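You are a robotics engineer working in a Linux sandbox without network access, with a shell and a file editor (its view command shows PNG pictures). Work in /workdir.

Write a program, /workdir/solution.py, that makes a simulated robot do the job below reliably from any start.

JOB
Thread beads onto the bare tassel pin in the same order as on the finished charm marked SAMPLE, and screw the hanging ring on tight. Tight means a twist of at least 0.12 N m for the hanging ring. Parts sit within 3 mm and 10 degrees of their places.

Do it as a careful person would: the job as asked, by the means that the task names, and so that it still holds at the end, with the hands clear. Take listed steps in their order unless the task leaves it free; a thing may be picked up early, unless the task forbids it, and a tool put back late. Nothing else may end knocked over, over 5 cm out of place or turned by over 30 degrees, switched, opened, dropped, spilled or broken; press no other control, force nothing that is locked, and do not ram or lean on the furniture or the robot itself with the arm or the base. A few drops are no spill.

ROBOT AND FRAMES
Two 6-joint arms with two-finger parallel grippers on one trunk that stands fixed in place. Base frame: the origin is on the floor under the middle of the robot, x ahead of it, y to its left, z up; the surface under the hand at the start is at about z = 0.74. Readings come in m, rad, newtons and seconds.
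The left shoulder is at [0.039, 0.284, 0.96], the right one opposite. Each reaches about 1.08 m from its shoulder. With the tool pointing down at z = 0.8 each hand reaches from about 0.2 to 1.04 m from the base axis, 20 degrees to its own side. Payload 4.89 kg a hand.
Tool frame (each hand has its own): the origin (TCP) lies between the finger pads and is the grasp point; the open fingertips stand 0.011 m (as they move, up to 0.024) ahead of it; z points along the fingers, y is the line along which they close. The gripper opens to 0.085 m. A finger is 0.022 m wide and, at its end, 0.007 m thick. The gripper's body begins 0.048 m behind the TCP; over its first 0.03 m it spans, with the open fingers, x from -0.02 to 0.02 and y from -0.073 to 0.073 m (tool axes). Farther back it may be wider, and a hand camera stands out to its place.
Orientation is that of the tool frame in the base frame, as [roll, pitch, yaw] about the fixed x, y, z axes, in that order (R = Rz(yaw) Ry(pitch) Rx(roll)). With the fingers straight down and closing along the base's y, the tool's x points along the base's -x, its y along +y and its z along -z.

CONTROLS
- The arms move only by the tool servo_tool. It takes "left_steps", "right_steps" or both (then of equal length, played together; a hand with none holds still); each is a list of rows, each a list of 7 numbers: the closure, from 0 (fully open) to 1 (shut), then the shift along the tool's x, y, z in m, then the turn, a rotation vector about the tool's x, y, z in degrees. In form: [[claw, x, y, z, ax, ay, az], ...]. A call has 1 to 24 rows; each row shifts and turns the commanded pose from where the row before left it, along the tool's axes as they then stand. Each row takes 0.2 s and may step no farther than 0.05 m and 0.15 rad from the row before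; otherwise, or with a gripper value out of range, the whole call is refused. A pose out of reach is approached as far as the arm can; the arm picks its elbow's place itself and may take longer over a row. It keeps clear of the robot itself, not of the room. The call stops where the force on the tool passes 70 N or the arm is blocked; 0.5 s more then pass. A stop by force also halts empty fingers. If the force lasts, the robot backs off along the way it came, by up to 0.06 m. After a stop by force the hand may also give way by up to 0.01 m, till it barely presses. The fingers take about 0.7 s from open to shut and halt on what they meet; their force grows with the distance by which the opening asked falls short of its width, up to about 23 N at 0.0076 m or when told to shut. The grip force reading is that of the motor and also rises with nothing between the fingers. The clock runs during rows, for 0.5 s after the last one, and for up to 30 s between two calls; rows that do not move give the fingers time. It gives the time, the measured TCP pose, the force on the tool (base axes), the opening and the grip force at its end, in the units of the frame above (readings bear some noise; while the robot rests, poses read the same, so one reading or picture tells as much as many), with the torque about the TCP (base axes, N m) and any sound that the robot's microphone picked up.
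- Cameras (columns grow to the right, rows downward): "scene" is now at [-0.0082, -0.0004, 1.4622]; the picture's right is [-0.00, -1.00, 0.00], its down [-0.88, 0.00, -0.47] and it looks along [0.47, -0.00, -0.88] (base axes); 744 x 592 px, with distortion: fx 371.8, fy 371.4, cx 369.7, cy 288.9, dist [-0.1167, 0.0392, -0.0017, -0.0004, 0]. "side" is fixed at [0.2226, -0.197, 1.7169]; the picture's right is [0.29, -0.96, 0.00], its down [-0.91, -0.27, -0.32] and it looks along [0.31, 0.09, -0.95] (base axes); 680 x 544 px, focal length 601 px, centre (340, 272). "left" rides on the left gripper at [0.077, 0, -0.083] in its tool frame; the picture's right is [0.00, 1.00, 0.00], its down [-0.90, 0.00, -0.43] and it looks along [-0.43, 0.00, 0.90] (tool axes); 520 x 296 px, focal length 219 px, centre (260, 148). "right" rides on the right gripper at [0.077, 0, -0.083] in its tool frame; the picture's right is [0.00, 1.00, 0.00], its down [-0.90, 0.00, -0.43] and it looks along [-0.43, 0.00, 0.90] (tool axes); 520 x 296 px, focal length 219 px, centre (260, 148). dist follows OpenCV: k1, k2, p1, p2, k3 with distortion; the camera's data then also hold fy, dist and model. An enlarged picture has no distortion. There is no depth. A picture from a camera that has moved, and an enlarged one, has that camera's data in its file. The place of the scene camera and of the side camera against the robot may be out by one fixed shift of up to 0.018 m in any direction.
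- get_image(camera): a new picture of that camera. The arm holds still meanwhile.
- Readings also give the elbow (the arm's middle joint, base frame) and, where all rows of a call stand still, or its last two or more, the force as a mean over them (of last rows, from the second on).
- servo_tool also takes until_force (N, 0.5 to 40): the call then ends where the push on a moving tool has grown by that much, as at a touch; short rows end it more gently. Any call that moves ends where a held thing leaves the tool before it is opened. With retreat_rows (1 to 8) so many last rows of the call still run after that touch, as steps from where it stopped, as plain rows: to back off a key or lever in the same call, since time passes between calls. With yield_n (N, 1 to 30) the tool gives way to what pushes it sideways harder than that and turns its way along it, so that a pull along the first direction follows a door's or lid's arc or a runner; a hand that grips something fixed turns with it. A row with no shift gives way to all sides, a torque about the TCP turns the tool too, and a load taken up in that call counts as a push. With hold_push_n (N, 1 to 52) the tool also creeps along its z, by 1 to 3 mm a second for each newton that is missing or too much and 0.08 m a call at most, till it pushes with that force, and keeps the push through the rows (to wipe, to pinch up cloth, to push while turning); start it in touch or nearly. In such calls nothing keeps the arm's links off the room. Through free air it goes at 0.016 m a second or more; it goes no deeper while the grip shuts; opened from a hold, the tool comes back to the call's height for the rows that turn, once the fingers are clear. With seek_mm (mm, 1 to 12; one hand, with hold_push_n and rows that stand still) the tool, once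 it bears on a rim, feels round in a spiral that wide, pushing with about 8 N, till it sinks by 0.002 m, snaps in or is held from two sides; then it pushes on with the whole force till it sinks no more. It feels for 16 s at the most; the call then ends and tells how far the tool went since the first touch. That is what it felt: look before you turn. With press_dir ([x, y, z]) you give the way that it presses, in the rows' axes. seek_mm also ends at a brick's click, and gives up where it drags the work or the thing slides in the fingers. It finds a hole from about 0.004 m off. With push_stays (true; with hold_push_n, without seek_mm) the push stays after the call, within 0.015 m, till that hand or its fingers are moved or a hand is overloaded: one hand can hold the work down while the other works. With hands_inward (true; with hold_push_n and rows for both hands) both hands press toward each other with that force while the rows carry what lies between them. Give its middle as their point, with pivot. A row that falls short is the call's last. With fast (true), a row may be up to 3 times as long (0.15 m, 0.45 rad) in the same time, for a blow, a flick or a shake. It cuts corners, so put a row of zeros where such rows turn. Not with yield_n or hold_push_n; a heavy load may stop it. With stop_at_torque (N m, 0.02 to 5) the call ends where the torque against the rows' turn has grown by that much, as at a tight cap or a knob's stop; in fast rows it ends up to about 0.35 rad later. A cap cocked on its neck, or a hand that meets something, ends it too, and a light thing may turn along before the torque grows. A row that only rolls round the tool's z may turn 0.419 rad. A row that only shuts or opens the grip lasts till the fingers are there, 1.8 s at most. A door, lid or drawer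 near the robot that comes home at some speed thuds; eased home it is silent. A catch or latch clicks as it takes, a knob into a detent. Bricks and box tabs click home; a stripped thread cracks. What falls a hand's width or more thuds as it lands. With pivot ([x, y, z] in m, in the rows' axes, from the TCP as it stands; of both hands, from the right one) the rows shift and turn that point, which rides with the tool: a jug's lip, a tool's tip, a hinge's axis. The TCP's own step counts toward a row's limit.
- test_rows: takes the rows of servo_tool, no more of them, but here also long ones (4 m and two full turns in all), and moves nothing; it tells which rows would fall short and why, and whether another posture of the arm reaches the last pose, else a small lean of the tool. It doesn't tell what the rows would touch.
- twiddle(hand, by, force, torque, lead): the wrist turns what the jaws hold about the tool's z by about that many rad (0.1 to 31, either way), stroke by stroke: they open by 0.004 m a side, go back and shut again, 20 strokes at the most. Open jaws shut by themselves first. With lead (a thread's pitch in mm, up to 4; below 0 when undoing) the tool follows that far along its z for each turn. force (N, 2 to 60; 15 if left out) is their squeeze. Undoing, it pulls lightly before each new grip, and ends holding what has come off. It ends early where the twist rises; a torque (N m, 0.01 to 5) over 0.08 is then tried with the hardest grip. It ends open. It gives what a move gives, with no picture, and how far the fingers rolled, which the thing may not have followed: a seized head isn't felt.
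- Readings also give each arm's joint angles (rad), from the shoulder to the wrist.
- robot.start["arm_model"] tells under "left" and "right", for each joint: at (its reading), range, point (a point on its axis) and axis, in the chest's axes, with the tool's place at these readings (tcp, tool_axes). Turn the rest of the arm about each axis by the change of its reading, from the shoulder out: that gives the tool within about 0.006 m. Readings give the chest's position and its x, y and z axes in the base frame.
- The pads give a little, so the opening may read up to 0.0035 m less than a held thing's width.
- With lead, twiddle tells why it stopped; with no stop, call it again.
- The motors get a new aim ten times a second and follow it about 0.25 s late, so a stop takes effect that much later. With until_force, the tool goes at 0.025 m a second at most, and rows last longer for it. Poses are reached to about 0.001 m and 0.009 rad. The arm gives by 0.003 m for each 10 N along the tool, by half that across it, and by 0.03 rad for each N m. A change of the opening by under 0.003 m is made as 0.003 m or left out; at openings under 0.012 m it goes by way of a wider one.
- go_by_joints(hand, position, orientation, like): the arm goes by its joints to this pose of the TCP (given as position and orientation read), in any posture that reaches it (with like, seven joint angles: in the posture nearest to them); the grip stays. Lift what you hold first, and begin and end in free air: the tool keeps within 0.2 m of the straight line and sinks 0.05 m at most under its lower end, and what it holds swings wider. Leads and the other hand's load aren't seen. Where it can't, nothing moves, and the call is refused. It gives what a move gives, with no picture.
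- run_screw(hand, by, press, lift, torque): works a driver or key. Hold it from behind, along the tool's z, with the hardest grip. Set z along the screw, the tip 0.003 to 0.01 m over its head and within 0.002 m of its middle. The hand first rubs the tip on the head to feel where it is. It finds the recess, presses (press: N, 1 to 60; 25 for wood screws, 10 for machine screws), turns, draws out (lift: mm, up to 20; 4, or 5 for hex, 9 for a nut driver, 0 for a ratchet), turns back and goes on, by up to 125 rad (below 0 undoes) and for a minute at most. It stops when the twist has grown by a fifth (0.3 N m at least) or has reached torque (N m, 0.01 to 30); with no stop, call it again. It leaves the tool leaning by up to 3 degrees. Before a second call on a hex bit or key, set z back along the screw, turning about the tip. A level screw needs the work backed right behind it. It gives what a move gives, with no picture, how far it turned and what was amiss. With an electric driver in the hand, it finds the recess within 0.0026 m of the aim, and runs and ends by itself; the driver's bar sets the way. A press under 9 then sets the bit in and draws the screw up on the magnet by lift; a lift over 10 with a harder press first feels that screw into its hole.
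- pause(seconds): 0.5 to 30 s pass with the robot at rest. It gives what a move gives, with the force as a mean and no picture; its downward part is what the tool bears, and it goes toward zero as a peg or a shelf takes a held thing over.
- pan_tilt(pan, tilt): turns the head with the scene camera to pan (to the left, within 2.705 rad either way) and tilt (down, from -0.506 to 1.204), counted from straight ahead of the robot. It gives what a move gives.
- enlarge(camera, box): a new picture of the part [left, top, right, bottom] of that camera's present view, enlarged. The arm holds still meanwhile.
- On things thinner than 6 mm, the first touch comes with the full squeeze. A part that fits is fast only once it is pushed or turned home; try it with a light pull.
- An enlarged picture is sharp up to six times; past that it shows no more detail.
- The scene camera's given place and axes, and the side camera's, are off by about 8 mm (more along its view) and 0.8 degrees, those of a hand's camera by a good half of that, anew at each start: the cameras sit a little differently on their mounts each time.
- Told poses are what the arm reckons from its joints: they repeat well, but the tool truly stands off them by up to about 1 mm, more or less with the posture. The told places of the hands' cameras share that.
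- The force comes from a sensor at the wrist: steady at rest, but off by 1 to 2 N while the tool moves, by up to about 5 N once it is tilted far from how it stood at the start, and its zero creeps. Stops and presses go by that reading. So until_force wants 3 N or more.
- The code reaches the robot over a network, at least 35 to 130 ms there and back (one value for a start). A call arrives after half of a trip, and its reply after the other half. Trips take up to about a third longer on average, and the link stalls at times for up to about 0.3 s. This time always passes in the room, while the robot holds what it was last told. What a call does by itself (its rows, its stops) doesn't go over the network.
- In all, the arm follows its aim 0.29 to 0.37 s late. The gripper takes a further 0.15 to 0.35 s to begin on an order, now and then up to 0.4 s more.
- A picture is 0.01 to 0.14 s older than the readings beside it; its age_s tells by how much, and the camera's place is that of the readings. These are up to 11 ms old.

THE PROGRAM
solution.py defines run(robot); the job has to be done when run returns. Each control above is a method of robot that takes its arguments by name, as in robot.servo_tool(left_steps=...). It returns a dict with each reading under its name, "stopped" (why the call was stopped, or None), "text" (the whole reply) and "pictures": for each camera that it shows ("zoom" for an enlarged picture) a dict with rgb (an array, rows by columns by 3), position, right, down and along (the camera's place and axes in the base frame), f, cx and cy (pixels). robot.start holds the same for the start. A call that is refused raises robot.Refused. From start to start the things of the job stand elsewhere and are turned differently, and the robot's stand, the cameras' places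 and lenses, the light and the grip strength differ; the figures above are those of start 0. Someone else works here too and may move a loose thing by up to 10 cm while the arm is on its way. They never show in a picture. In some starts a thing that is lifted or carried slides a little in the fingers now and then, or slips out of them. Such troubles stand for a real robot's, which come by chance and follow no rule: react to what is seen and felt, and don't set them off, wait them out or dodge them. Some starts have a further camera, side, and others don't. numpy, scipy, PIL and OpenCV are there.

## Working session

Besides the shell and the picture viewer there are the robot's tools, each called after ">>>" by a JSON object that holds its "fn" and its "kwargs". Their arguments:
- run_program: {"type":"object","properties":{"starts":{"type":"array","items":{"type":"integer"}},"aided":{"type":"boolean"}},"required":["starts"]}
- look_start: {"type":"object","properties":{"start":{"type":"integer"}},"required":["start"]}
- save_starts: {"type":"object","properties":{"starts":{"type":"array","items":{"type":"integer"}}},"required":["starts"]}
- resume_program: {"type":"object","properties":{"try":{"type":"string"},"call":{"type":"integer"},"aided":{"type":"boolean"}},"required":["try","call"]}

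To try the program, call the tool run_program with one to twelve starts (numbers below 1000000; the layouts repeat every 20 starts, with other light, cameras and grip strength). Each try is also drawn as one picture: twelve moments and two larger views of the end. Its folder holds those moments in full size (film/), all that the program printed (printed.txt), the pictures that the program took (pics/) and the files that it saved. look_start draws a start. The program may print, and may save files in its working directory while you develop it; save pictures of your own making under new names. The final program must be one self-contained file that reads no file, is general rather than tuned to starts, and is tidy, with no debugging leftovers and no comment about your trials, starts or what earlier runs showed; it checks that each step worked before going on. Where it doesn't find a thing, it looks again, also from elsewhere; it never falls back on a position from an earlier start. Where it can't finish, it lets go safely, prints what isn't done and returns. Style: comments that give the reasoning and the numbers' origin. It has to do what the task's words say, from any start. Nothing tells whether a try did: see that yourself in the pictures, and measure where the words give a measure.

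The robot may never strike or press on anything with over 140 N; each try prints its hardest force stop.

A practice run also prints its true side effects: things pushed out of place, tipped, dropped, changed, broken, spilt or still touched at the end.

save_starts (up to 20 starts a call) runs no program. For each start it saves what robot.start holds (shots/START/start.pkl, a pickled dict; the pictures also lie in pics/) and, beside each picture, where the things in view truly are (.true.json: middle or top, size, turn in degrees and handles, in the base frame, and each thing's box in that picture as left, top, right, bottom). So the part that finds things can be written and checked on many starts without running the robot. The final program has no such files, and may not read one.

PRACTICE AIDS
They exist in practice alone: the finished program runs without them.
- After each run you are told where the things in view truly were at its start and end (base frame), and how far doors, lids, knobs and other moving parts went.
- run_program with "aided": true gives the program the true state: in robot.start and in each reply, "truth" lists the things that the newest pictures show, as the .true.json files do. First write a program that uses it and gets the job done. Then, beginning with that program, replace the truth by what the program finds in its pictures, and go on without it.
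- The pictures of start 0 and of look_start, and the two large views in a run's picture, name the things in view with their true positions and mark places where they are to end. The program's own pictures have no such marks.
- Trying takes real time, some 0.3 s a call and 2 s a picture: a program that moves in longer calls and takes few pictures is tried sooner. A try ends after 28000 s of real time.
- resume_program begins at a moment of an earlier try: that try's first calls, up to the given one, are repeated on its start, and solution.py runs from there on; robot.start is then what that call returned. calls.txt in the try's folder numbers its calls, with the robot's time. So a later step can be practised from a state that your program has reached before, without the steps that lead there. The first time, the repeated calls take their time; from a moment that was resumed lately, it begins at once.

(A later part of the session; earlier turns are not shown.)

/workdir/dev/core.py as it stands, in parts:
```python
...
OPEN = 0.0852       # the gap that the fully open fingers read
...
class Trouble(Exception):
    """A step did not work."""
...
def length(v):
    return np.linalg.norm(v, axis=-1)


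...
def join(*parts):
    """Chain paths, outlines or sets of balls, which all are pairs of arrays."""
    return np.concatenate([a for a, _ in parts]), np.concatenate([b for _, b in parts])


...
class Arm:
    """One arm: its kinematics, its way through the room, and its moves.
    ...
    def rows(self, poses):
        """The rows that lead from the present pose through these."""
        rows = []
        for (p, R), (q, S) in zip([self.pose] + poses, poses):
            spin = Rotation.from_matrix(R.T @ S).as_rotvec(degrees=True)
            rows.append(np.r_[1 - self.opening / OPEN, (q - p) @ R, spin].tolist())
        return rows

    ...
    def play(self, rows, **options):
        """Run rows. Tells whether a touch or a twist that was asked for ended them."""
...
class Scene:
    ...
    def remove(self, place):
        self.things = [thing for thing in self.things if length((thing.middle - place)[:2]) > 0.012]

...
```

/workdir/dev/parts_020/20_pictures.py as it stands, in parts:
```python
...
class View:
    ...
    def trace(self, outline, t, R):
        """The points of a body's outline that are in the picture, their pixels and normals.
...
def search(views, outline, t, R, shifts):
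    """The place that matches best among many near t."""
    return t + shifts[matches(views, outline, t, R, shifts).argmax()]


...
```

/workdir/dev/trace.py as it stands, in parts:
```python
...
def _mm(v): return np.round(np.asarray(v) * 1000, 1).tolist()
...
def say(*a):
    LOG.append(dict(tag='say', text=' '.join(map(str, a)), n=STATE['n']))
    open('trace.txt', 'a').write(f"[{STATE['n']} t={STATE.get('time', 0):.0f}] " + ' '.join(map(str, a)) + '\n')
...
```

```bash
cd /workdir; cat dev/trace.py; ls runs | tail -30
```

```text
# ================================================================ DEV TRACE
import pickle, time
np.set_printoptions(precision=1, suppress=True, linewidth=200)
LOG = []; STATE = {}
def _mm(v): return np.round(np.asarray(v) * 1000, 1).tolist()
def _true(kind, near):
    T = [t for t in STATE.get('truth') or [] if t['name'].startswith(kind)]
    return min(T, key=lambda t: length(np.array(t['centre']) - near)) if T else None
def _err(thing, t=None, R=None):
    t = thing.t if t is None else t; R = thing.R if R is None else R
    T = _true(thing.kind.name, t)
    s = f"tilt {np.degrees(np.arccos(min(1, abs(R[2, 2])))):.0f}"
    if not T: return s
    c = t + R[:, 2] * (0.0112 if thing.kind is RING else 0)
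    return s + f"/{T.get('tilt')} err {_mm(c - T['centre'])}"
def say(*a):
    LOG.append(dict(tag='say', text=' '.join(map(str, a)), n=STATE['n']))
    open('trace.txt', 'a').write(f"[{STATE['n']} t={STATE.get('time', 0):.0f}] " + ' '.join(map(str, a)) + '\n')
class Spy:
    def __init__(self, robot): self._r = robot; self.start = robot.start; self.Refused = robot.Refused
    def __getattr__(self, name):
        def call(**kw):
            r = getattr(self._r, name)(**kw); STATE['n'] += 1
            if r.get('truth'): STATE['truth'] = r['truth']
            if 'time_s' in r: STATE['time'] = r['time_s']
            if r.get('stopped'): say('STOP', r['stopped'][:110])
            for l in r['text'].splitlines():
                if 'sound' in l.lower() or 'heard' in l.lower(): say('SOUND', l[:120])
            return r
        return call
def wrap(owner, name, after):
    f = getattr(owner, name) if not isinstance(owner, dict) else owner[name]
    def g(*a, **k):
        try: r = f(*a, **k)
        except Trouble as e:
            if not getattr(e, 'said', 0): say('TROUBLE in', name, repr(e)); e.said = 1
            raise
        after(r, *a, **k); return r
    owner.__setitem__(name, g) if isinstance(owner, dict) else setattr(owner, name, g)
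def _view(v, arm, point, zoom):
    LOG.append(dict(tag='view', n=STATE['n'], rgb=cv2.imencode('.png', v.rgb)[1].ravel(), f=v.f, cx=v.centre[0] + .5, cy=v.centre[1] + .5, eye=v.eye, axes=v.axes,
                    hand=arm.name, p=arm.p, R=arm.R, gap=arm.gap, point=point, truth=STATE.get('truth')))
def _drawn(tag, kind, t, R, score, **kw): LOG.append(dict(tag=tag, n=STATE['n'], kind=kind, t=t, R=R, score=score, **kw))
wrap(Arm, 'view', _view)
wrap(Arm, 'calibrate', lambda r, a: say('calibrate', a.name, r, _mm(a.mount[0] - CAMERA[0])))
wrap(Arm, 'able', lambda r, a, p: r or say('UNABLE', a.name, a.posture(p[0][-1], p[1][-1]).round(2).tolist()))
wrap(Arm, 'route', lambda r, a, b, g: r or say('NO ROUTE', a.name, _mm(a.p), _mm(g[0])))
G = globals()
wrap(G, 'identify', lambda r, v, p, fl, k=None: (say('identify', r and r.kind.name, _mm(p), r and _err(r)), r and _drawn('thing', r.kind.name, r.t, r.R, 0)))
wrap(G, 'settle', lambda r, v, o, *a: say('settle', o.__name__, _mm(r[0]), round(r[2], 2)))
wrap(G, 'find_tip', lambda r, v, g, b, w: (say('tip', _mm(r[0]), 'moved', _mm(r[0] - g)[:2], round(r[1], 2), (_true('tassel pin', g) or {}).get('tilt')), _drawn('tip', None, r[0], np.eye(3), r[1], bare=b)))
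wrap(G, 'find_held', lambda r, v, h, g, w: (say('held', h.kind.name, _mm(r[0].t), 'moved', _mm(r[0].t - h.t), 'turned', Rotation.from_matrix(r[0].R @ h.R.T).as_rotvec(degrees=True), round(r[1], 2)), _drawn('held', h.kind.name, r[0].t, r[0].R, r[1], t0=h.t, R0=h.R, way=w)))
wrap(G, 'read_stack', lambda r, v, f: say('stack', [k.name[:5] for k in r]))
wrap(Job, 'inspect', lambda r, a, w: STATE.get('truth') and say('   inspect', r, _err(a.held, a.p + a.R @ a.held.t, a.R @ a.held.R))); Job.inspect = staticmethod(Job.inspect)
wrap(Job, 'reach_for', lambda r, j, k: say('== grip', k.name, r.arm.name, 'lean', round(np.degrees(np.arccos(-r.R[2, 2]))), 'way', round(r.way[2], 2), 'open', _mm(r.opening - r.width), _mm(in_hand(r.thing, r.p, r.R).t), r.arm.posture(r.p, r.R).round(1).tolist()))
wrap(Job, 'entered', lambda r, j, a, h: say('entered', _mm(r), 'F', a.force))
wrap(Job, 'set_down', lambda r, j, a: say('set down', _mm(a.p)))
wrap(Job, 'line_up', lambda r, j, a: r or say('NOT LINED UP'))
wrap(Job, 'sight_pin', lambda r, j, a, k: r or say('PIN NOT SIGHTED'))
wrap(Arm, 'fingers', lambda r, a, o: say('fingers', _mm(o), _mm(a.gap), 'z', _mm(a.p[2]), 'F', a.force, 'Tz', round(a.torque[2], 2)))
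for _n in ('thread_bead', 'pick_up', 'screw', 'seat_ring', 'let_go', 'put_on'): wrap(Job, _n, lambda *a: None)
wrap(Arm, 'follow', lambda r, a, p, **k: k.get('spin') == 0.135 and say('   twist', r, 'z', _mm(a.p[2]), 'F', a.force, 'Tz', round(a.torque[2], 2), (_true('hanging', a.p) or {}).get('foot_top_z')))
_run = run
def run(robot):
    STATE.update(n=0, truth=robot.start.get('truth')); LOG.clear(); t0 = time.time()
    try: _run(Spy(robot))
    finally:
        pickle.dump(LOG, open('log.pkl', 'wb')); print('calls', STATE['n'], 'pics', sum(q['tag'] == 'view' for q in LOG), 'real', round(time.time() - t0), 'sim', round(STATE.get('time', 0)))
014_start1
015_start1
016_start0
016_start12
016_start18
016_start2
016_start3
016_start4
016_start7
016_start8
017_start0
018_start0
019_start12
019_start18
019_start2
019_start3
019_start7
019_start8
020_start104
020_start105
020_start106
020_start109
020_start110
020_start111
020_start113
020_start114
020_start115
020_start116
020_start117
020_start119
```

```bash
cd /workdir; grep -B4 -A14 "left the tool" runs/019_*/trace.txt runs/020_*/trace.txt | cut -c1-190 | head -90
```

```text
runs/020_start105/trace.txt-[222 t=277] fingers 31.0 31.2 z 810.2 F [-0.1  0.3  0.2] Tz 0.01
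runs/020_start105/trace.txt-[226 t=286] fingers 0 17.5 z 768.0 F [-0.6 -0.4  0.1] Tz 0.05
runs/020_start105/trace.txt-[227 t=286] held gold spacer [7.7, 0.1, 22.4] moved [-0.4, -0.2, 0.1] turned [ 0.4  0.2 -0.1] 0.92
runs/020_start105/trace.txt-[227 t=286]    inspect True tilt 0/1 err [0.5, 0.2, -0.6]
runs/020_start105/trace.txt:[228 t=288] STOP stopped in row 6 (left hand): the held thing left the tool; the commanded pose is now the measured one
runs/020_start105/trace.txt:[228 t=288] TROUBLE in follow Trouble('the left arm was stopped: stopped in row 6 (left hand): the held thing left the tool; the commanded pose is now the measure
runs/020_start105/trace.txt-[228 t=288] fingers 0 0.0 z 809.1 F [ 0.  -0.1 -0.7] Tz 0.0
runs/020_start105/trace.txt-[229 t=289] fingers 31.0 30.7 z 809.3 F [ 0.3 -0.2 -0.9] Tz 0.0
runs/020_start105/trace.txt-[233 t=293] identify gold spacer [502.0, -48.0, 750.0] tilt 0/0 err [0.2, -0.2, 0.5]
runs/020_start105/trace.txt-[233 t=293] fingers 31.0 30.7 z 1060.6 F [-0.8 -0.1  0.7] Tz 0.01
runs/020_start105/trace.txt-[237 t=297] identify gold spacer [501.2, -48.2, 744.5] tilt 0/0 err [0.1, -0.1, 0.5]
runs/020_start105/trace.txt-[237 t=297] == grip gold spacer left lean 0 way 1.0 open 12.0 [0.0, 0.0, 21.0] [-0.6, 0.7, 1.7, 0.0, 0.0, -1.4]
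runs/020_start105/trace.txt-[237 t=297] fingers 31.0 30.7 z 811.2 F [0.2 0.3 0.6] Tz 0.03
runs/020_start105/trace.txt-[241 t=305] fingers 0 18.5 z 764.7 F [-0.6 -0.1  0.4] Tz 0.01
runs/020_start105/trace.txt-[242 t=305] held gold spacer [0.2, -0.0, 20.2] moved [-0.1, 0.3, 0.0] turned [-0.   0.2  0.1] 0.92
runs/020_start105/trace.txt-[242 t=305]    inspect True tilt 0/0 err [-0.1, 0.1, -0.5]
runs/020_start105/trace.txt-[246 t=310] tip [588.5, -60.1, 977.0] moved [0.1, 0.2] 0.78 0
runs/020_start105/trace.txt-[249 t=312] held gold spacer [0.2, -0.0, 20.2] moved [-0.0, -0.0, -0.0] turned [ 0.  -0.1 -0. ] 0.92
runs/020_start105/trace.txt-[249 t=312]    inspect True tilt 0/0 err [0.1, -0.2, -0.1]
runs/020_start105/trace.txt-[250 t=316] entered 7.5 F [-0.7 -0.1  0.2]
--
runs/020_start110/trace.txt-[208 t=255] fingers 31.0 31.1 z 785.8 F [-0.4  0.4 -1.5] Tz -0.08
runs/020_start110/trace.txt-[212 t=262] fingers 0 18.9 z 762.9 F [-0.8  0.3 -1.2] Tz -0.04
runs/020_start110/trace.txt-[213 t=262] held green jade [-5.9, -0.0, 21.3] moved [0.1, -0.5, 0.2] turned [ 0.2 -2.5  0.3] 0.89
runs/020_start110/trace.txt-[213 t=262]    inspect True tilt 2/0 err [0.5, -0.1, 0.1]
runs/020_start110/trace.txt:[214 t=264] STOP stopped in row 4 (right hand): the held thing left the tool; the commanded pose is now the measured one
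runs/020_start110/trace.txt:[214 t=264] TROUBLE in follow Trouble('the right arm was stopped: stopped in row 4 (right hand): the held thing left the tool; the commanded pose is now the measu
runs/020_start110/trace.txt-[214 t=264] fingers 0 0.0 z 775.6 F [ 0.1  0.3 -1.4] Tz -0.05
runs/020_start110/trace.txt-[215 t=265] fingers 31.0 30.7 z 776.1 F [ 0.   0.7 -1.4] Tz -0.1
runs/020_start110/trace.txt-[219 t=269] identify green jade [544.0, 192.0, 750.0] tilt 0/0 err [1.2, -0.1, 0.0]
runs/020_start110/trace.txt-[219 t=269] fingers 31.0 30.7 z 1084.2 F [-0.3 -0.2 -0.7] Tz 0.0
runs/020_start110/trace.txt-[223 t=273] identify green jade [544.2, 192.9, 747.0] tilt 0/0 err [0.9, -0.4, 0.0]
runs/020_start110/trace.txt-[223 t=273] == grip green jade right lean 0 way 1.0 open 12.0 [0.0, 0.0, 18.4] [0.7, 0.9, 1.2, 0.0, 0.0, -2.4]
runs/020_start110/trace.txt-[223 t=273] fingers 31.0 30.7 z 809.1 F [ 0.9 -0.2 -0.1] Tz 0.01
runs/020_start110/trace.txt-[227 t=280] fingers 0 18.1 z 765.7 F [ 0.5 -0.6 -0.4] Tz 0.01
runs/020_start110/trace.txt-[228 t=280] held green jade [-0.0, 0.1, 18.7] moved [0.2, 0.0, -0.0] turned [-0.3  0.7 -0. ] 0.92
runs/020_start110/trace.txt-[228 t=280]    inspect True tilt 1/0 err [1.1, -0.4, 0.0]
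runs/020_start110/trace.txt-[232 t=286] tip [587.7, -60.3, 977.0] moved [0.1, 0.6] 0.75 0
runs/020_start110/trace.txt-[235 t=287] held green jade [-0.0, 0.1, 18.5] moved [-0.0, -0.0, -0.2] turned [ 0.  -0.7 -0.1] 0.93
runs/020_start110/trace.txt-[235 t=287]    inspect True tilt 1/1 err [0.6, -1.5, 0.5]
runs/020_start110/trace.txt-[236 t=291] entered 8.1 F [ 0.5 -0.7 -0.1]
--
runs/020_start115/trace.txt-[43 t=29] fingers 31.0 30.4 z 810.8 F [1.2 0.4 0.2] Tz 0.02
runs/020_start115/trace.txt-[47 t=37] fingers 0 18.3 z 764.8 F [ 0.8  0.3 -0.1] Tz -0.01
runs/020_start115/trace.txt-[48 t=37] held gold spacer [0.6, 0.0, 20.4] moved [0.2, -0.1, -0.0] turned [ 0.1  0.2 -0. ] 0.94
runs/020_start115/trace.txt-[48 t=37]    inspect True tilt 0/0 err [0.2, -0.2, -0.6]
runs/020_start115/trace.txt:[51 t=42] STOP stopped in row 11 (right hand): the held thing left the tool; the commanded pose is now the measured one
runs/020_start115/trace.txt-[51 t=42] SOUND heard: thud
runs/020_start115/trace.txt:[51 t=42] TROUBLE in follow Trouble('the right arm was stopped: stopped in row 11 (right hand): the held thing left the tool; the commanded pose is now the measur
runs/020_start115/trace.txt-[51 t=42] fingers 0 0.0 z 1027.0 F [0.4 0.3 0.1] Tz -0.01
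runs/020_start115/trace.txt-[52 t=44] fingers 31.0 30.8 z 1026.7 F [ 0.5  0.1 -0.6] Tz -0.01
runs/020_start115/trace.txt-[56 t=45] identify red barrel [704.0, 14.0, 750.0] tilt 0/0 err [1.6, -0.4, 0.0]
runs/020_start115/trace.txt-[57 t=45] identify rose quartz [512.0, -78.0, 750.0] tilt 0/0 err [0.9, -0.1, 0.0]
runs/020_start115/trace.txt-[58 t=45] identify black disc [562.0, 54.0, 750.0] tilt 0/0 err [1.7, -0.2, 0.5]
runs/020_start115/trace.txt-[59 t=45] identify gold spacer [546.0, -132.0, 750.0] tilt 0/0 err [1.7, -0.3, 0.5]
runs/020_start115/trace.txt-[60 t=45] identify gold spacer [502.0, -20.0, 750.0] tilt 0/0 err [1.1, -0.3, 0.5]
runs/020_start115/trace.txt-[60 t=45] fingers 31.0 30.8 z 1078.2 F [ 1.   0.4 -0.7] Tz -0.03
runs/020_start115/trace.txt-[64 t=52] identify gold spacer [502.1, -19.3, 744.5] tilt 0/0 err [-0.4, -0.3, 0.5]
runs/020_start115/trace.txt-[64 t=52] == grip gold spacer right lean 0 way 1.0 open 12.0 [0.0, 0.0, 21.0] [0.5, 0.6, 1.9, 0.0, 0.0, -0.3]
runs/020_start115/trace.txt-[64 t=52] fingers 31.0 30.8 z 810.1 F [0.9 0.3 0. ] Tz 0.02
runs/020_start115/trace.txt-[68 t=60] fingers 0 17.6 z 765.1 F [0.6 0.2 0. ] Tz 0.01
runs/020_start115/trace.txt-[69 t=60] held gold spacer [0.8, 0.0, 20.6] moved [0.7, 0.3, -0.0] turned [ 0. -0.  0.] 0.96
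runs/020_start115/trace.txt-[69 t=60]    inspect True tilt 0/0 err [-0.1, -0.5, -0.5]
```

```bash
cd /workdir; grep -h "== grip" runs/019_*/trace.txt runs/020_*/trace.txt | awk '{for(i=1;i<=NF;i++) if($i=="lean") l=$(i+1); print l}' | sort -n | uniq -c; grep "== grip" runs/019_*/trace.txt runs/020_*/trace.txt | awk '{for(i=1;i<=NF;i++) if($i=="lean") l=$(i+1); if (l>=20) print}' | cut -c1-170; python - <<'E'
import glob,re
for f in sorted(glob.glob('/workdir/runs/019_*/trace.txt')+glob.glob('/workdir/runs/020_*/trace.txt')):
    mv=[]
    for l in open(f):
        m=re.search(r'held (\w+ \w+) \[.*?\] moved \[(.*?)\] turned \[(.*?)\]',l)
        if m:
            v=[float(x) for x in m[2].split(',')]; t=[float(x) for x in m[3].split()]
            if max(map(abs,v))>1.5 or max(map(abs,t))>6: mv.append((l.split()[0],m[1],v,t))
    print(f.split('/')[3], mv)
E
```

```text
    110 0
     35 10
     19 20
      4 30
      2 60
runs/019_start12/trace.txt:[111 t=102] == grip long amber left lean 20 way 0.94 open 12.0 [-0.0, 0.0, 16.0] [-0.3, 1.4, 0.3, 0.3, -0.1, -2.7]
runs/019_start12/trace.txt:[143 t=142] == grip black disc left lean 20 way 1.0 open 12.0 [-8.0, 0.0, 21.7] [0.1, 1.2, 0.7, 0.0, -0.3, -1.7]
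runs/019_start18/trace.txt:[123 t=139] == grip long amber right lean 20 way 0.94 open 12.0 [0.0, 0.0, 16.0] [0.6, 0.4, 2.1, -0.3, -0.1, 2.8]
runs/019_start18/trace.txt:[213 t=270] == grip white disc right lean 20 way 0.94 open 12.0 [8.0, 0.0, 21.7] [-0.2, 0.6, 2.0, 0.3, 0.2, -0.7]
runs/019_start2/trace.txt:[131 t=138] == grip black disc right lean 20 way 0.94 open 12.0 [-8.0, 0.0, 21.7] [-0.2, 0.4, 2.2, -0.2, -0.3, -1.0]
runs/019_start2/trace.txt:[173 t=197] == grip white disc right lean 20 way 0.94 open 12.0 [-8.0, 0.0, 21.7] [-0.1, 0.7, 1.8, 0.1, -0.3, -2.0]
runs/019_start3/trace.txt:[66 t=46] == grip gold spacer left lean 30 way 0.87 open 12.0 [-8.0, 0.0, 22.4] [-0.3, 1.3, 0.6, 0.5, -0.1, -2.9]
runs/019_start3/trace.txt:[141 t=144] == grip black disc left lean 20 way 1.0 open 12.0 [8.0, 0.0, 21.7] [-0.0, 1.4, 0.3, 0.3, -0.1, 0.2]
runs/019_start7/trace.txt:[73 t=67] == grip red barrel right lean 20 way 0.94 open 12.0 [3.0, 0.0, 18.3] [0.1, 0.7, 1.7, 0.0, 0.3, -1.6]
runs/019_start8/trace.txt:[96 t=97] == grip long amber right lean 30 way 0.87 open 12.0 [-6.0, -0.0, 18.8] [0.7, 0.7, 1.5, -0.4, -0.3, -0.5]
runs/020_start104/trace.txt:[99 t=85] == grip red barrel right lean 30 way 0.87 open 12.0 [-6.0, -0.0, 18.3] [-0.2, 0.5, 2.2, -0.2, -0.5, -1.2]
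runs/020_start104/trace.txt:[147 t=155] == grip black disc right lean 30 way 0.87 open 12.0 [-6.0, 0.0, 20.0] [0.2, 1.0, 1.0, -0.5, 0.0, 0.1]
runs/020_start104/trace.txt:[236 t=272] == grip gold spacer right lean 20 way 0.94 open 12.0 [8.0, -0.0, 21.9] [0.3, 1.1, 0.8, -0.3, 0.1, -2.9]
runs/020_start105/trace.txt:[98 t=104] == grip long amber right lean 20 way 1.0 open 12.0 [-0.0, -0.0, 16.0] [0.4, 1.0, 1.1, -0.3, -0.1, -0.3]
runs/020_start105/trace.txt:[222 t=277] == grip gold spacer left lean 20 way 0.94 open 12.0 [8.0, -0.0, 21.9] [-0.6, 0.7, 1.9, 0.3, 0.0, -0.1]
runs/020_start106/trace.txt:[244 t=280] == grip gold spacer right lean 20 way 0.94 open 12.0 [8.0, 0.0, 22.4] [0.6, 0.5, 2.3, 0.3, -0.2, 0.6]
runs/020_start109/trace.txt:[224 t=260] == grip gold spacer right lean 20 way 0.94 open 12.0 [8.0, -0.0, 21.9] [0.6, 0.6, 2.0, 0.3, -0.2, 0.5]
runs/020_start110/trace.txt:[67 t=65] == grip red barrel right lean 20 way 0.94 open 12.0 [0.0, 0.0, 18.3] [0.1, 0.6, 2.0, 0.3, -0.1, 0.2]
runs/020_start110/trace.txt:[200 t=245] == grip green jade right lean 60 way 0.5 open 12.0 [-6.0, -0.0, 21.0] [0.8, 1.0, 1.7, 0.9, -0.7, -2.7]
runs/020_start110/trace.txt:[208 t=255] == grip green jade right lean 60 way 0.5 open 12.0 [-6.0, -0.0, 21.0] [0.8, 1.0, 1.7, 0.9, -0.7, -2.7]
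runs/020_start113/trace.txt:[241 t=284] == grip gold spacer right lean 20 way 0.94 open 12.0 [-8.0, -0.0, 21.9] [-0.2, 0.4, 2.2, -0.1, -0.3, -1.2]
runs/020_start114/trace.txt:[75 t=66] == grip red barrel right lean 20 way 0.94 open 12.0 [6.0, 0.0, 18.3] [0.1, 0.9, 1.2, -0.3, 0.2, -2.5]
runs/020_start115/trace.txt:[234 t=267] == grip gold spacer right lean 20 way 0.94 open 12.0 [8.0, -0.0, 21.9] [0.2, 0.5, 2.1, 0.1, 0.3, -1.1]
runs/020_start117/trace.txt:[236 t=280] == grip hanging ring right lean 20 way 0.94 open 12.0 [-6.0, -0.0, 21.1] [0.2, 0.9, 1.2, -0.2, 0.3, 0.9]
runs/020_start119/trace.txt:[138 t=145] == grip rose quartz right lean 20 way 0.94 open 12.0 [3.0, -0.0, 18.2] [0.3, 0.6, 2.0, 0.3, 0.1, -0.3]
019_start12 []
019_start18 []
019_start2 [('[81', 'red barrel', [-3.4, 0.3, -0.0], [-0.6, 1.4, 0.1]), ('[185', 'white disc', [-0.7, 0.1, 1.6], [0.9, 3.2, 0.3])]
019_start3 []
019_start7 []
019_start8 [('[220', 'white disc', [-0.1, -0.1, -2.7], [0.0, -1.1, 0.0])]
020_start104 []
020_start105 []
020_start106 [('[120', 'long amber', [0.6, 0.1, -3.7], [-0.3, 3.6, -0.1])]
020_start109 []
020_start110 [('[120', 'long amber', [-0.1, -0.0, -3.9], [-0.2, -0.0, 0.1])]
020_start111 []
020_start113 []
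020_start114 []
020_start115 [('[76', 'gold spacer', [-0.0, -0.0, -2.6], [0.1, 0.1, 0.1]), ('[95', 'red barrel', [-2.4, 0.3, 0.4], [0.1, 1.4, 0.0])]
020_start116 []
020_start117 []
020_start119 [('[100', 'long amber', [1.9, 0.4, 0.0], [0.3, 1.2, -0.1])]
```

```bash
cd /workdir; cat > dev/fault.py <<'E'

# ================================================================ DEV FAULTS (drop things on purpose, to practise the recovery)
PLAN = __PLAN__
def _drop(arm, where):
    say('FAULT drop', arm.held.kind.name, where, _mm(arm.p))
    was = arm.opening
    arm.opening = min(arm.gap + 0.012, OPEN); arm.play(arm.rows([arm.pose]))
    arm.opening = 0; arm.play(arm.rows([arm.pose]))
    raise Trouble(f'injected drop at {where}')
def _due(arm, where):
    if not arm.held: return
    for f in STATE['faults']:
        if f[1] == where and arm.held.kind.name.startswith(f[0]):
            STATE['faults'].remove(f); return f
_follow = Arm.follow
def follow(arm, path, **k):
    if arm.held and not k and length(path[0][-1] - path[0][0]) > 0.1:
        f = _due(arm, 'carry')
        if f:
            n = max(2, int(len(path[0]) * f[2]))
            _follow(arm, (path[0][:n], path[1][:n])); _drop(arm, 'carry')
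    return _follow(arm, path, **k)
Arm.follow = follow
def _after(name, where, get):
    f = getattr(Job, name)
    def g(*a, **k):
        r = f(*a, **k); arm = get(r, a)
        if _due(arm, where): _drop(arm, where)
        return r
    setattr(Job, name, g)
_after('pick_up', 'lift', lambda r, a: r)
_after('sight_pin', 'hover', lambda r, a: a[1])
_after('line_up', 'lined', lambda r, a: a[1])
_after('put_on', 'on', lambda r, a: a[1])
_run2 = run
def run(robot):
    rng = np.random.default_rng(int(robot.start['pictures']['scene']['rgb'].sum()))
    STATE['faults'] = PLAN(rng); print('faults', STATE['faults'])
    _run2(robot)
E
cat > dev/build.py <<'E'
"""no arg: core.py only; 'trace': solution.py with the dev trace; 'fault EXPR': with injected drops; 'final': clean solution.py"""
import glob,sys
src=''.join(open(f).read() for f in sorted(glob.glob('/workdir/dev/parts/*.py')))
open('/workdir/dev/core.py','w').write(src)
if sys.argv[1:]==['final']: open('/workdir/solution.py','w').write(src)
if sys.argv[1:]==['trace']: open('/workdir/solution.py','w').write(src+open('/workdir/dev/trace.py').read())
if sys.argv[1:2]==['fault']: open('/workdir/solution.py','w').write(src+open('/workdir/dev/trace.py').read()+open('/workdir/dev/fault.py').read().replace('__PLAN__','lambda r: '+sys.argv[2]))
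E
python dev/build.py fault "[(str(r.choice(['red','black','rose','white','green','long'])), 'lined'), ('hanging', 'carry', round(r.uniform(.3,.9),2))]"; python -c "import ast;ast.parse(open('solution.py').read())"
```

```text
(no output)
```

>>> {"fn": "run_program", "kwargs": {"starts": [121,125,129,134], "aided": true}}

```text
start 121: the program ran to its end; ended at 513 s after 354 calls; force stops 0; side effects: none; picture: runs/021_start121/film.png
truly, at the start (base frame, m): gold spacer bead middle [0.488, -0.288, 0.744], turned -83.0 degrees; red barrel bead middle [0.503, -0.236, 0.749], turned 68.0 degrees; long amber bead middle [0.592, -0.397, 0.755], turned 22.0 degrees; black disc bead middle [0.601, -0.098, 0.744], turned -92.0 degrees; rose quartz bead middle [0.748, 0.002, 0.75], turned 92.0 degrees; white disc bead middle [0.759, -0.061, 0.744], turned -18.0 degrees; green jade bead middle [0.648, 0.049, 0.747], turned -152.0 degrees; gold spacer bead middle [0.56, -0.084, 0.744], turned 160.0 degrees; hanging ring middle [0.688, -0.396, 0.757], turned -29.0 degrees; finished charm middle [0.748, 0.11, 0.885], turned -90.0 degrees; tassel pin middle [0.688, -0.06, 0.871], turned -90.0 degrees; blue barrel bead middle [0.584, -0.252, 0.755], turned 90.0 degrees; purple amethyst bead middle [0.646, -0.315, 0.756], turned 90.0 degrees; staple box middle [0.533, 0.34, 0.759], turned -95.0 degrees; bead board middle [0.648, -0.255, 0.743], turned -90.0 degrees; paper clip box middle [0.628, 0.34, 0.76], turned -86.0 degrees
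truly, at the end (base frame, m): gold spacer bead middle [0.688, -0.06, 0.856], turned -68.0 degrees; red barrel bead middle [0.688, -0.059, 0.87], turned 50.0 degrees; long amber bead middle [0.689, -0.06, 0.894], turned 125.0 degrees; black disc bead middle [0.688, -0.059, 0.913], turned -111.0 degrees; rose quartz bead middle [0.688, -0.059, 0.928], turned 85.0 degrees; white disc bead middle [0.688, -0.06, 0.942], turned -31.0 degrees; green jade bead middle [0.688, -0.059, 0.954], turned 176.0 degrees; gold spacer bead middle [0.689, -0.059, 0.965], turned 125.0 degrees; hanging ring middle [0.688, -0.06, 0.987], turned -19.0 degrees
faults [('green', 'lined'), ('hanging', 'carry', 0.68)]
The sample, from the bottom: gold spacer, red barrel, long amber, black disc, rose quartz, white disc, green jade, gold spacer
Trying again: injected drop at lined.
Trying again: injected drop at carry.
The ring took 4.1 turns, and a twist of 0.21 N m.
Done.
calls 354 pics 105 real 524 sim 513

start 125: the program ran to its end; ended at 518 s after 373 calls; force stops 0; side effects: none; picture: runs/021_start125/film.png
truly, at the start (base frame, m): gold spacer bead middle [0.515, -0.056, 0.744], turned -137.0 degrees; red barrel bead middle [0.699, -0.245, 0.749], turned -111.0 degrees; long amber bead middle [0.661, -0.02, 0.755], turned -19.0 degrees; black disc bead middle [0.503, -0.252, 0.75], turned -115.0 degrees; rose quartz bead middle [0.598, -0.248, 0.756], turned 35.0 degrees; white disc bead middle [0.416, -0.072, 0.744], turned -111.0 degrees; green jade bead middle [0.558, 0.155, 0.747], turned -130.0 degrees; gold spacer bead middle [0.521, 0.053, 0.744], turned -41.0 degrees; hanging ring middle [0.552, -0.228, 0.763], turned -51.0 degrees;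 finished charm middle [0.648, 0.11, 0.885], turned -90.0 degrees; purple amethyst bead middle [0.53, -0.329, 0.756], turned 94.0 degrees; rubber band tin middle [0.623, 0.34, 0.761], turned -93.0 degrees; blue barrel bead middle [0.464, -0.27, 0.755], turned 94.0 degrees; bead board middle [0.528, -0.268, 0.743], turned -86.0 degrees; paper clip box middle [0.528, 0.34, 0.76], turned -86.0 degrees; tassel pin middle [0.588, -0.06, 0.871], turned -90.0 degrees
truly, at the end (base frame, m): gold spacer bead middle [0.588, -0.06, 0.965], turned -157.0 degrees; red barrel bead middle [0.587, -0.06, 0.87], turned -103.0 degrees; long amber bead middle [0.588, -0.06, 0.894], turned -22.0 degrees; black disc bead middle [0.587, -0.06, 0.913], turned -106.0 degrees; rose quartz bead middle [0.588, -0.061, 0.928], turned 42.0 degrees; white disc bead middle [0.588, -0.06, 0.942], turned -124.0 degrees; green jade bead middle [0.588, -0.06, 0.954], turned -159.0 degrees; gold spacer bead middle [0.588, -0.06, 0.856], turned -47.0 degrees; hanging ring middle [0.588, -0.06, 0.987], turned 177.0 degrees
faults [('red', 'lined'), ('hanging', 'carry', 0.67)]
The sample, from the bottom: gold spacer, red barrel, long amber, black disc, rose quartz, white disc, green jade, gold spacer
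Trying again: injected drop at lined.
Trying again: the black disc can't be reached.
Trying again: injected drop at carry.
The ring took 4.1 turns, and a twist of 0.21 N m.
Done.
calls 373 pics 115 real 554 sim 518

start 129: the program ran to its end; ended at 458 s after 409 calls; force stops 0; side effects: none; picture: runs/021_start129/film.png
truly, at the start (base frame, m): gold spacer bead middle [0.45, 0.014, 0.744], turned -100.0 degrees; red barrel bead middle [0.703, -0.145, 0.749], turned 101.0 degrees; long amber bead middle [0.518, -0.4, 0.755], turned -173.0 degrees; black disc bead middle [0.688, 0.002, 0.744], turned -2.0 degrees; rose quartz bead middle [0.675, -0.088, 0.75], turned 36.0 degrees; white disc bead middle [0.551, 0.056, 0.744], turned -87.0 degrees; green jade bead middle [0.393, -0.211, 0.747], turned 121.0 degrees; gold spacer bead middle [0.521, -0.019, 0.744], turned 17.0 degrees; hanging ring middle [0.725, -0.322, 0.757], turned 100.0 degrees; finished charm middle [0.648, 0.11, 0.885], turned -90.0 degrees; tassel pin middle [0.588, -0.06, 0.871], turned -90.0 degrees; purple amethyst bead middle [0.546, -0.316, 0.756], turned 90.0 degrees; blue barrel bead middle [0.484, -0.252, 0.755], turned 90.0 degrees; bead board middle [0.548, -0.255, 0.743], turned -90.0 degrees
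truly, at the end (base frame, m): gold spacer bead middle [0.588, -0.06, 0.856], turned -99.0 degrees; red barrel bead middle [0.589, -0.059, 0.87], turned 101.0 degrees; long amber bead middle [0.588, -0.059, 0.894], turned -68.0 degrees; black disc bead middle [0.588, -0.059, 0.913], turned -20.0 degrees; rose quartz bead middle [0.589, -0.059, 0.927], turned 34.0 degrees; white disc bead middle [0.589, -0.06, 0.942], turned -103.0 degrees; green jade bead middle [0.588, -0.06, 0.953], turned 130.0 degrees; gold spacer bead middle [0.589, -0.06, 0.965], turned 21.0 degrees; hanging ring middle [0.66, -0.226, 0.746], turned 136.0 degrees
faults [('long', 'lined'), ('hanging', 'carry', 0.67)]
The sample, from the bottom: gold spacer, red barrel, long amber, black disc, rose quartz, white disc, green jade, gold spacer
Trying again: injected drop at lined.
Trying again: injected drop at carry.
Trying again: the hanging ring can't be reached.
Trying again: the hanging ring can't be reached.
Trying again: the hanging ring can't be reached.
Trying again: the hanging ring can't be reached.
Trying again: the hanging ring can't be reached.
Trying again: the hanging ring can't be reached.
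Trying again: the hanging ring can't be reached.
Trying again: the hanging ring can't be reached.
Trying again: the hanging ring can't be reached.
Stopped: ten tries at one step have failed.
Not done: putting the ring on; screwing the ring tight.
calls 409 pics 161 real 360 sim 458

start 134: the program ran to its end; ended at 464 s after 349 calls; force stops 0; side effects: none; picture: runs/021_start134/film.png
truly, at the start (base frame, m): gold spacer bead middle [0.493, -0.171, 0.744], turned -2.0 degrees; red barrel bead middle [0.736, -0.16, 0.749], turned 108.0 degrees; long amber bead middle [0.494, -0.415, 0.755], turned 9.0 degrees; black disc bead middle [0.727, -0.367, 0.75], turned 44.0 degrees; rose quartz bead middle [0.626, -0.245, 0.756], turned 14.0 degrees; white disc bead middle [0.533, -0.108, 0.744], turned 139.0 degrees; green jade bead middle [0.608, 0.107, 0.747], turned -22.0 degrees; gold spacer bead middle [0.589, -0.004, 0.744], turned -42.0 degrees; hanging ring middle [0.597, -0.143, 0.757], turned 44.0 degrees; finished charm middle [0.748, 0.06, 0.885], turned -90.0 degrees; tassel pin middle [0.688, -0.11, 0.871], turned -90.0 degrees; blue barrel bead middle [0.603, -0.301, 0.755], turned 95.0 degrees; purple amethyst bead middle [0.67, -0.358, 0.756], turned 95.0 degrees; bead board middle [0.667, -0.298, 0.743], turned -85.0 degrees; staple box middle [0.533, 0.29, 0.759], turned -95.0 degrees; paper clip box middle [0.628, 0.29, 0.76], turned -86.0 degrees
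truly, at the end (base frame, m): gold spacer bead middle [0.688, -0.109, 0.965], turned -13.0 degrees; red barrel bead middle [0.688, -0.109, 0.87], turned 136.0 degrees; long amber bead middle [0.688, -0.11, 0.894], turned 16.0 degrees; black disc bead middle [0.688, -0.11, 0.913], turned 61.0 degrees; rose quartz bead middle [0.688, -0.109, 0.928], turned 3.0 degrees; white disc bead middle [0.688, -0.109, 0.942], turned 117.0 degrees; green jade bead middle [0.688, -0.109, 0.954], turned -63.0 degrees; gold spacer bead middle [0.687, -0.11, 0.856], turned -61.0 degrees; hanging ring middle [0.688, -0.11, 0.987], turned 3.0 degrees
faults [('green', 'lined'), ('hanging', 'carry', 0.46)]
The sample, from the bottom: gold spacer, red barrel, long amber, black disc, rose quartz, white disc, green jade, gold spacer
Trying again: the long amber was not seen where it had been.
Trying again: injected drop at lined.
Trying again: injected drop at carry.
The ring took 4.1 turns, and a twist of 0.21 N m.
Done.
calls 349 pics 110 real 506 sim 464
```

```bash
cd /workdir; for s in 121 125 129 134; do echo "=== $s"; grep -A22 "FAULT drop hang" runs/021_start$s/trace.txt | cut -c1-170; done; grep -B12 -A12 "can't be" runs/021_start125/trace.txt | cut -c1-170
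```

```text
=== 121
[263 t=317] FAULT drop hanging ring carry [710.6, -210.3, 1014.1]
[264 t=318] SOUND heard: thud
[265 t=319] TROUBLE in sight_pin Trouble('injected drop at carry')
[265 t=319] fingers 0 0.0 z 1014.1 F [ 0.1  0.2 -0.2] Tz -0.01
[266 t=321] fingers 27.0 26.9 z 1014.1 F [ 0.5  0.4 -0.2] Tz -0.02
[269 t=323] settle stand_outline [688.0, -59.7, 740.0] 0.61
[270 t=323] stack ['gold ', 'red b', 'long ', 'black', 'rose ', 'white', 'green', 'gold ']
[274 t=328] identify hanging ring [708.0, -212.0, 750.0] tilt 0/0 err [0.2, 0.1, 0.2]
[274 t=328] fingers 27.0 26.9 z 1075.3 F [-0.5  0.8 -0.5] Tz 0.01
[278 t=331] identify hanging ring [710.2, -209.9, 760.8] tilt 0/0 err [0.0, -0.3, 0.1]
[278 t=331] == grip hanging ring right lean 0 way 1.0 open 12.0 [0.0, 0.0, 19.6] [0.1, 0.7, 1.6, 0.0, 0.0, -2.8]
[278 t=331] fingers 27.0 26.9 z 816.9 F [0.8 0.1 1. ] Tz 0.01
[282 t=339] fingers 0 14.8 z 771.3 F [0.3 0.3 0.7] Tz 0.02
[283 t=339] held hanging ring [0.6, 0.1, 19.4] moved [0.3, 0.1, 0.0] turned [0.2 1.2 0.5] 0.71
[283 t=339]    inspect True tilt 1/0 err [0.1, 0.5, 0.1]
[287 t=344] tip [688.0, -59.1, 977.0] moved [-0.5, 0.2] 0.61 0
[290 t=345] held hanging ring [0.6, 0.0, 19.0] moved [-0.0, -0.1, -0.4] turned [-0.  -1.4 -1. ] 0.64
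[290 t=345]    inspect True tilt 1/1 err [0.4, 0.4, -0.1]
[291 t=349] STOP stopped in row 16 (right hand): the force on the tool changed by as much as was asked; the commanded pose now 
[291 t=349] entered 3.3 F [0.5 0.2 1.3]
[291 t=349] entered 3.3 F [0.5 0.2 1.3]
[292 t=350] fingers 27.0 26.9 z 998.7 F [0.4 0.2 0.5] Tz 0.0
[294 t=353] fingers 33.0 32.8 z 1037.8 F [ 0.7 -0.5 -0.4] Tz 0.01
=== 125
[275 t=312] FAULT drop hanging ring carry [574.3, -163.9, 1043.2]
[276 t=314] SOUND heard: thud
[277 t=315] TROUBLE in sight_pin Trouble('injected drop at carry')
[277 t=315] fingers 0 0.0 z 1043.0 F [ 0.7 -0.9  0.5] Tz 0.02
[278 t=316] fingers 27.0 26.7 z 1043.0 F [ 0.8 -1.2  0.4] Tz 0.01
[281 t=319] settle stand_outline [590.6, -59.5, 740.0] 0.56
[282 t=319] stack ['gold ', 'red b', 'long ', 'black', 'rose ', 'white', 'green', 'gold ']
[292 t=328] identify hanging ring [460.0, 10.0, 750.0] tilt 77/104 err [0.7, 0.2, 0.1]
[293 t=330] fingers 33.0 32.7 z 1077.4 F [ 0.6 -0.6  0.5] Tz 0.01
[298 t=339] identify hanging ring [464.5, 17.3, 746.7] tilt 76/104 err [-0.6, -1.4, 0.2]
[298 t=339] == grip hanging ring right lean 40 way 0.77 open 12.0 [-7.9, -0.0, 30.1] [0.7, 0.9, 1.2, -0.7, -0.2, 2.9]
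[298 t=339] fingers 33.0 32.7 z 802.2 F [ 0.3 -2.2 -0.2] Tz -0.03
[302 t=346] fingers 0 18.4 z 766.9 F [ 1.  -1.   0.3] Tz -0.01
[303 t=346] held hanging ring [-8.8, 0.3, 31.0] moved [-0.6, -0.1, 0.5] turned [ 1.3  0.5 -0.1] 0.59
[303 t=346]    inspect True tilt 77/102 err [-1.0, -2.1, 0.3]
[308 t=356] tip [587.2, -59.0, 977.0] moved [-1.2, 1.5] 0.59 0
[311 t=357] held hanging ring [-8.5, 0.3, 30.9] moved [0.4, -0.0, -0.2] turned [ 2.   0.8 -1.6] 0.61
[311 t=357]    inspect True tilt 1/2 err [-0.1, 1.0, -0.7]
[312 t=360] STOP stopped in row 15 (right hand): the force on the tool changed by as much as was asked; the commanded pose now 
[312 t=360] entered 3.7 F [ 0.7 -0.9  1.4]
[312 t=360] entered 3.7 F [ 0.7 -0.9  1.4]
[313 t=362] fingers 33.0 32.7 z 1001.1 F [ 0.8 -0.9  0.5] Tz 0.07
[314 t=363] fingers 33.0 32.7 z 1039.9 F [ 1.1 -1.   0.3] Tz 0.09
=== 129
[332 t=362] FAULT drop hanging ring carry [678.6, -199.8, 1008.8]
[333 t=364] SOUND heard: thud
[334 t=365] TROUBLE in sight_pin Trouble('injected drop at carry')
[334 t=365] fingers 0 0.0 z 1009.1 F [0.3 0.1 0.1] Tz -0.02
[335 t=367] fingers 27.0 26.7 z 1009.1 F [ 0.1 -0.1  0.3] Tz -0.02
[338 t=370] settle stand_outline [587.5, -61.3, 740.0] 0.64
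[339 t=370] stack ['gold ', 'red b', 'long ', 'black', 'rose ', 'white', 'green', 'gold ']
[343 t=376] identify hanging ring [664.0, -222.0, 750.0] tilt 77/104 err [-0.6, -0.1, 0.2]
[343 t=376] TROUBLE in reach_for Trouble("the hanging ring can't be reached")
[346 t=381] settle stand_outline [586.3, -60.2, 740.0] 0.67
[347 t=381] stack ['gold ', 'red b', 'long ', 'black', 'rose ', 'white', 'green', 'gold ']
[351 t=385] identify hanging ring [664.0, -222.0, 750.0] tilt 77/104 err [-0.8, 0.3, 0.1]
[351 t=385] TROUBLE in reach_for Trouble("the hanging ring can't be reached")
[354 t=390] settle stand_outline [587.1, -60.0, 740.0] 0.66
[355 t=390] stack ['gold ', 'red b', 'long ', 'black', 'rose ', 'white', 'green', 'gold ']
[359 t=395] identify hanging ring [664.0, -222.0, 750.0] tilt 77/104 err [-1.0, 1.1, 0.2]
[359 t=395] TROUBLE in reach_for Trouble("the hanging ring can't be reached")
[362 t=400] settle stand_outline [587.5, -60.1, 740.0] 0.68
[363 t=400] stack ['gold ', 'red b', 'long ', 'black', 'rose ', 'white', 'green', 'gold ']
[367 t=404] identify hanging ring [664.0, -222.0, 750.0] tilt 77/104 err [-0.9, 0.8, 0.1]
[367 t=404] TROUBLE in reach_for Trouble("the hanging ring can't be reached")
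[370 t=410] settle stand_outline [586.8, -60.8, 740.0] 0.66
[371 t=410] stack ['gold ', 'red b', 'long ', 'black', 'rose ', 'white', 'green', 'gold ']
=== 134
[258 t=275] FAULT drop hanging ring carry [595.1, -143.9, 1016.2]
[259 t=276] SOUND heard: thud
[260 t=278] TROUBLE in sight_pin Trouble('injected drop at carry')
[260 t=278] fingers 0 0.0 z 1016.6 F [-0.2  0.5  0.1] Tz -0.03
[261 t=279] fingers 27.0 26.9 z 1016.6 F [-0.1  0.5  0.4] Tz -0.03
[264 t=282] settle stand_outline [687.9, -110.3, 740.0] 0.64
[265 t=282] stack ['gold ', 'red b', 'long ', 'black', 'rose ', 'white', 'green', 'gold ']
[269 t=286] identify hanging ring [594.0, -146.0, 750.0] tilt 0/0 err [-0.2, -0.5, 0.2]
[269 t=286] fingers 27.0 26.9 z 1071.7 F [0.1 0.9 0.6] Tz 0.0
[273 t=289] identify hanging ring [594.8, -144.5, 754.8] tilt 0/0 err [-0.9, -0.5, 0.1]
[273 t=289] == grip hanging ring right lean 0 way 1.0 open 12.0 [0.0, 0.0, 19.6] [0.3, 0.6, 1.9, 0.0, 0.0, -0.9]
[273 t=289] fingers 27.0 26.9 z 810.9 F [-0.3  0.7  1.1] Tz 0.0
[277 t=297] fingers 0 14.8 z 765.9 F [-0.1  0.7  0.9] Tz 0.0
[278 t=297] held hanging ring [0.2, -0.0, 20.0] moved [-0.2, 0.2, -0.0] turned [ 0.3  1.1 -0.2] 0.74
[278 t=297]    inspect True tilt 1/0 err [0.0, -0.0, 0.1]
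[282 t=302] tip [686.6, -110.0, 977.0] moved [-1.7, -1.0] 0.56 0
[285 t=303] held hanging ring [0.2, -0.0, 19.9] moved [-0.0, 0.0, -0.1] turned [-0.  -1.   0.1] 0.6
[285 t=303]    inspect True tilt 1/1 err [-0.2, 0.4, -0.3]
[286 t=306] STOP stopped in row 15 (right hand): the force on the tool changed by as much as was asked; the commanded pose now 
[286 t=306] entered 3.6 F [0.4 0.2 1.5]
[286 t=306] entered 3.6 F [0.4 0.2 1.5]
[287 t=308] fingers 27.0 26.3 z 999.3 F [0.2 0.5 0.7] Tz -0.01
[289 t=310] fingers 33.0 32.5 z 1038.3 F [0.1 0.2 0. ] Tz -0.01
[112 t=107] fingers 39.0 38.9 z 815.2 F [ 1.5 -0.8  0.5] Tz 0.01
[116 t=114] fingers 0 25.1 z 770.0 F [ 1.4 -1.4  1.5] Tz -0.01
[117 t=114] held long amber [0.7, -0.0, 16.0] moved [0.3, 0.6, 0.1] turned [0.5 1.5 0. ] 0.8
[117 t=114]    inspect True tilt 2/0 err [-0.0, 0.0, 0.1]
[121 t=119] tip [588.4, -59.4, 977.0] moved [1.0, 0.0] 0.64 0
[124 t=120] held long amber [0.7, 0.0, 16.0] moved [0.0, 0.0, -0.0] turned [-0.   0.1  0. ] 0.76
[124 t=120]    inspect True tilt 0/2 err [-0.6, -0.3, 0.5]
[125 t=124] entered 9.2 F [ 0.9 -0.6 -0.2]
[125 t=124] entered 9.2 F [ 0.9 -0.6 -0.2]
[126 t=128] entered 76.9 F [ 0.6 -0.6 -0.1]
[127 t=129] fingers 39.0 38.9 z 930.0 F [ 0.7 -0.4  0. ] Tz 0.03
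[129 t=131] identify long amber [588.4, -59.4, 893.5] tilt 0/0 err [0.6, 0.3, -0.4]
[129 t=131] TROUBLE in reach_for Trouble("the black disc can't be reached")
[133 t=134] identify white disc [418.0, -70.0, 750.0] tilt 0/0 err [1.0, 0.4, 0.5]
[134 t=134] identify hanging ring [554.0, -230.0, 750.0] tilt 0/0 err [0.9, -0.4, 0.2]
[135 t=134] identify rose quartz [600.0, -250.0, 750.0] tilt 0/0 err [0.7, -0.4, 0.0]
[136 t=134] identify gold spacer [516.0, -56.0, 750.0] tilt 0/0 err [0.9, 0.1, 0.5]
[137 t=134] identify black disc [506.0, -252.0, 750.0] tilt 0/0 err [0.8, -0.2, 0.5]
[138 t=138] fingers 35.0 34.8 z 1077.5 F [ 0.4 -0.6  0. ] Tz 0.01
[142 t=141] identify blue barrel [466.0, -270.0, 750.0] tilt 0/0 err [-0.4, -0.4, 0.0]
[143 t=141] identify purple amethyst [536.0, -332.0, 750.0] tilt 0/0 err [0.8, -0.9, -0.0]
[144 t=141] identify black disc [503.8, -252.2, 750.5] tilt 0/0 err [0.0, -0.1, 0.3]
[144 t=141] == grip black disc right lean 0 way 1.0 open 12.0 [0.0, 0.0, 20.8] [0.1, 0.4, 2.2, 0.0, 0.0, -0.2]
[144 t=141] fingers 35.0 34.8 z 816.2 F [ 0.7 -0.8  0.5] Tz 0.02
[148 t=149] fingers 0 22.4 z 770.7 F [ 0.3 -0.3  2.3] Tz 0.03
```

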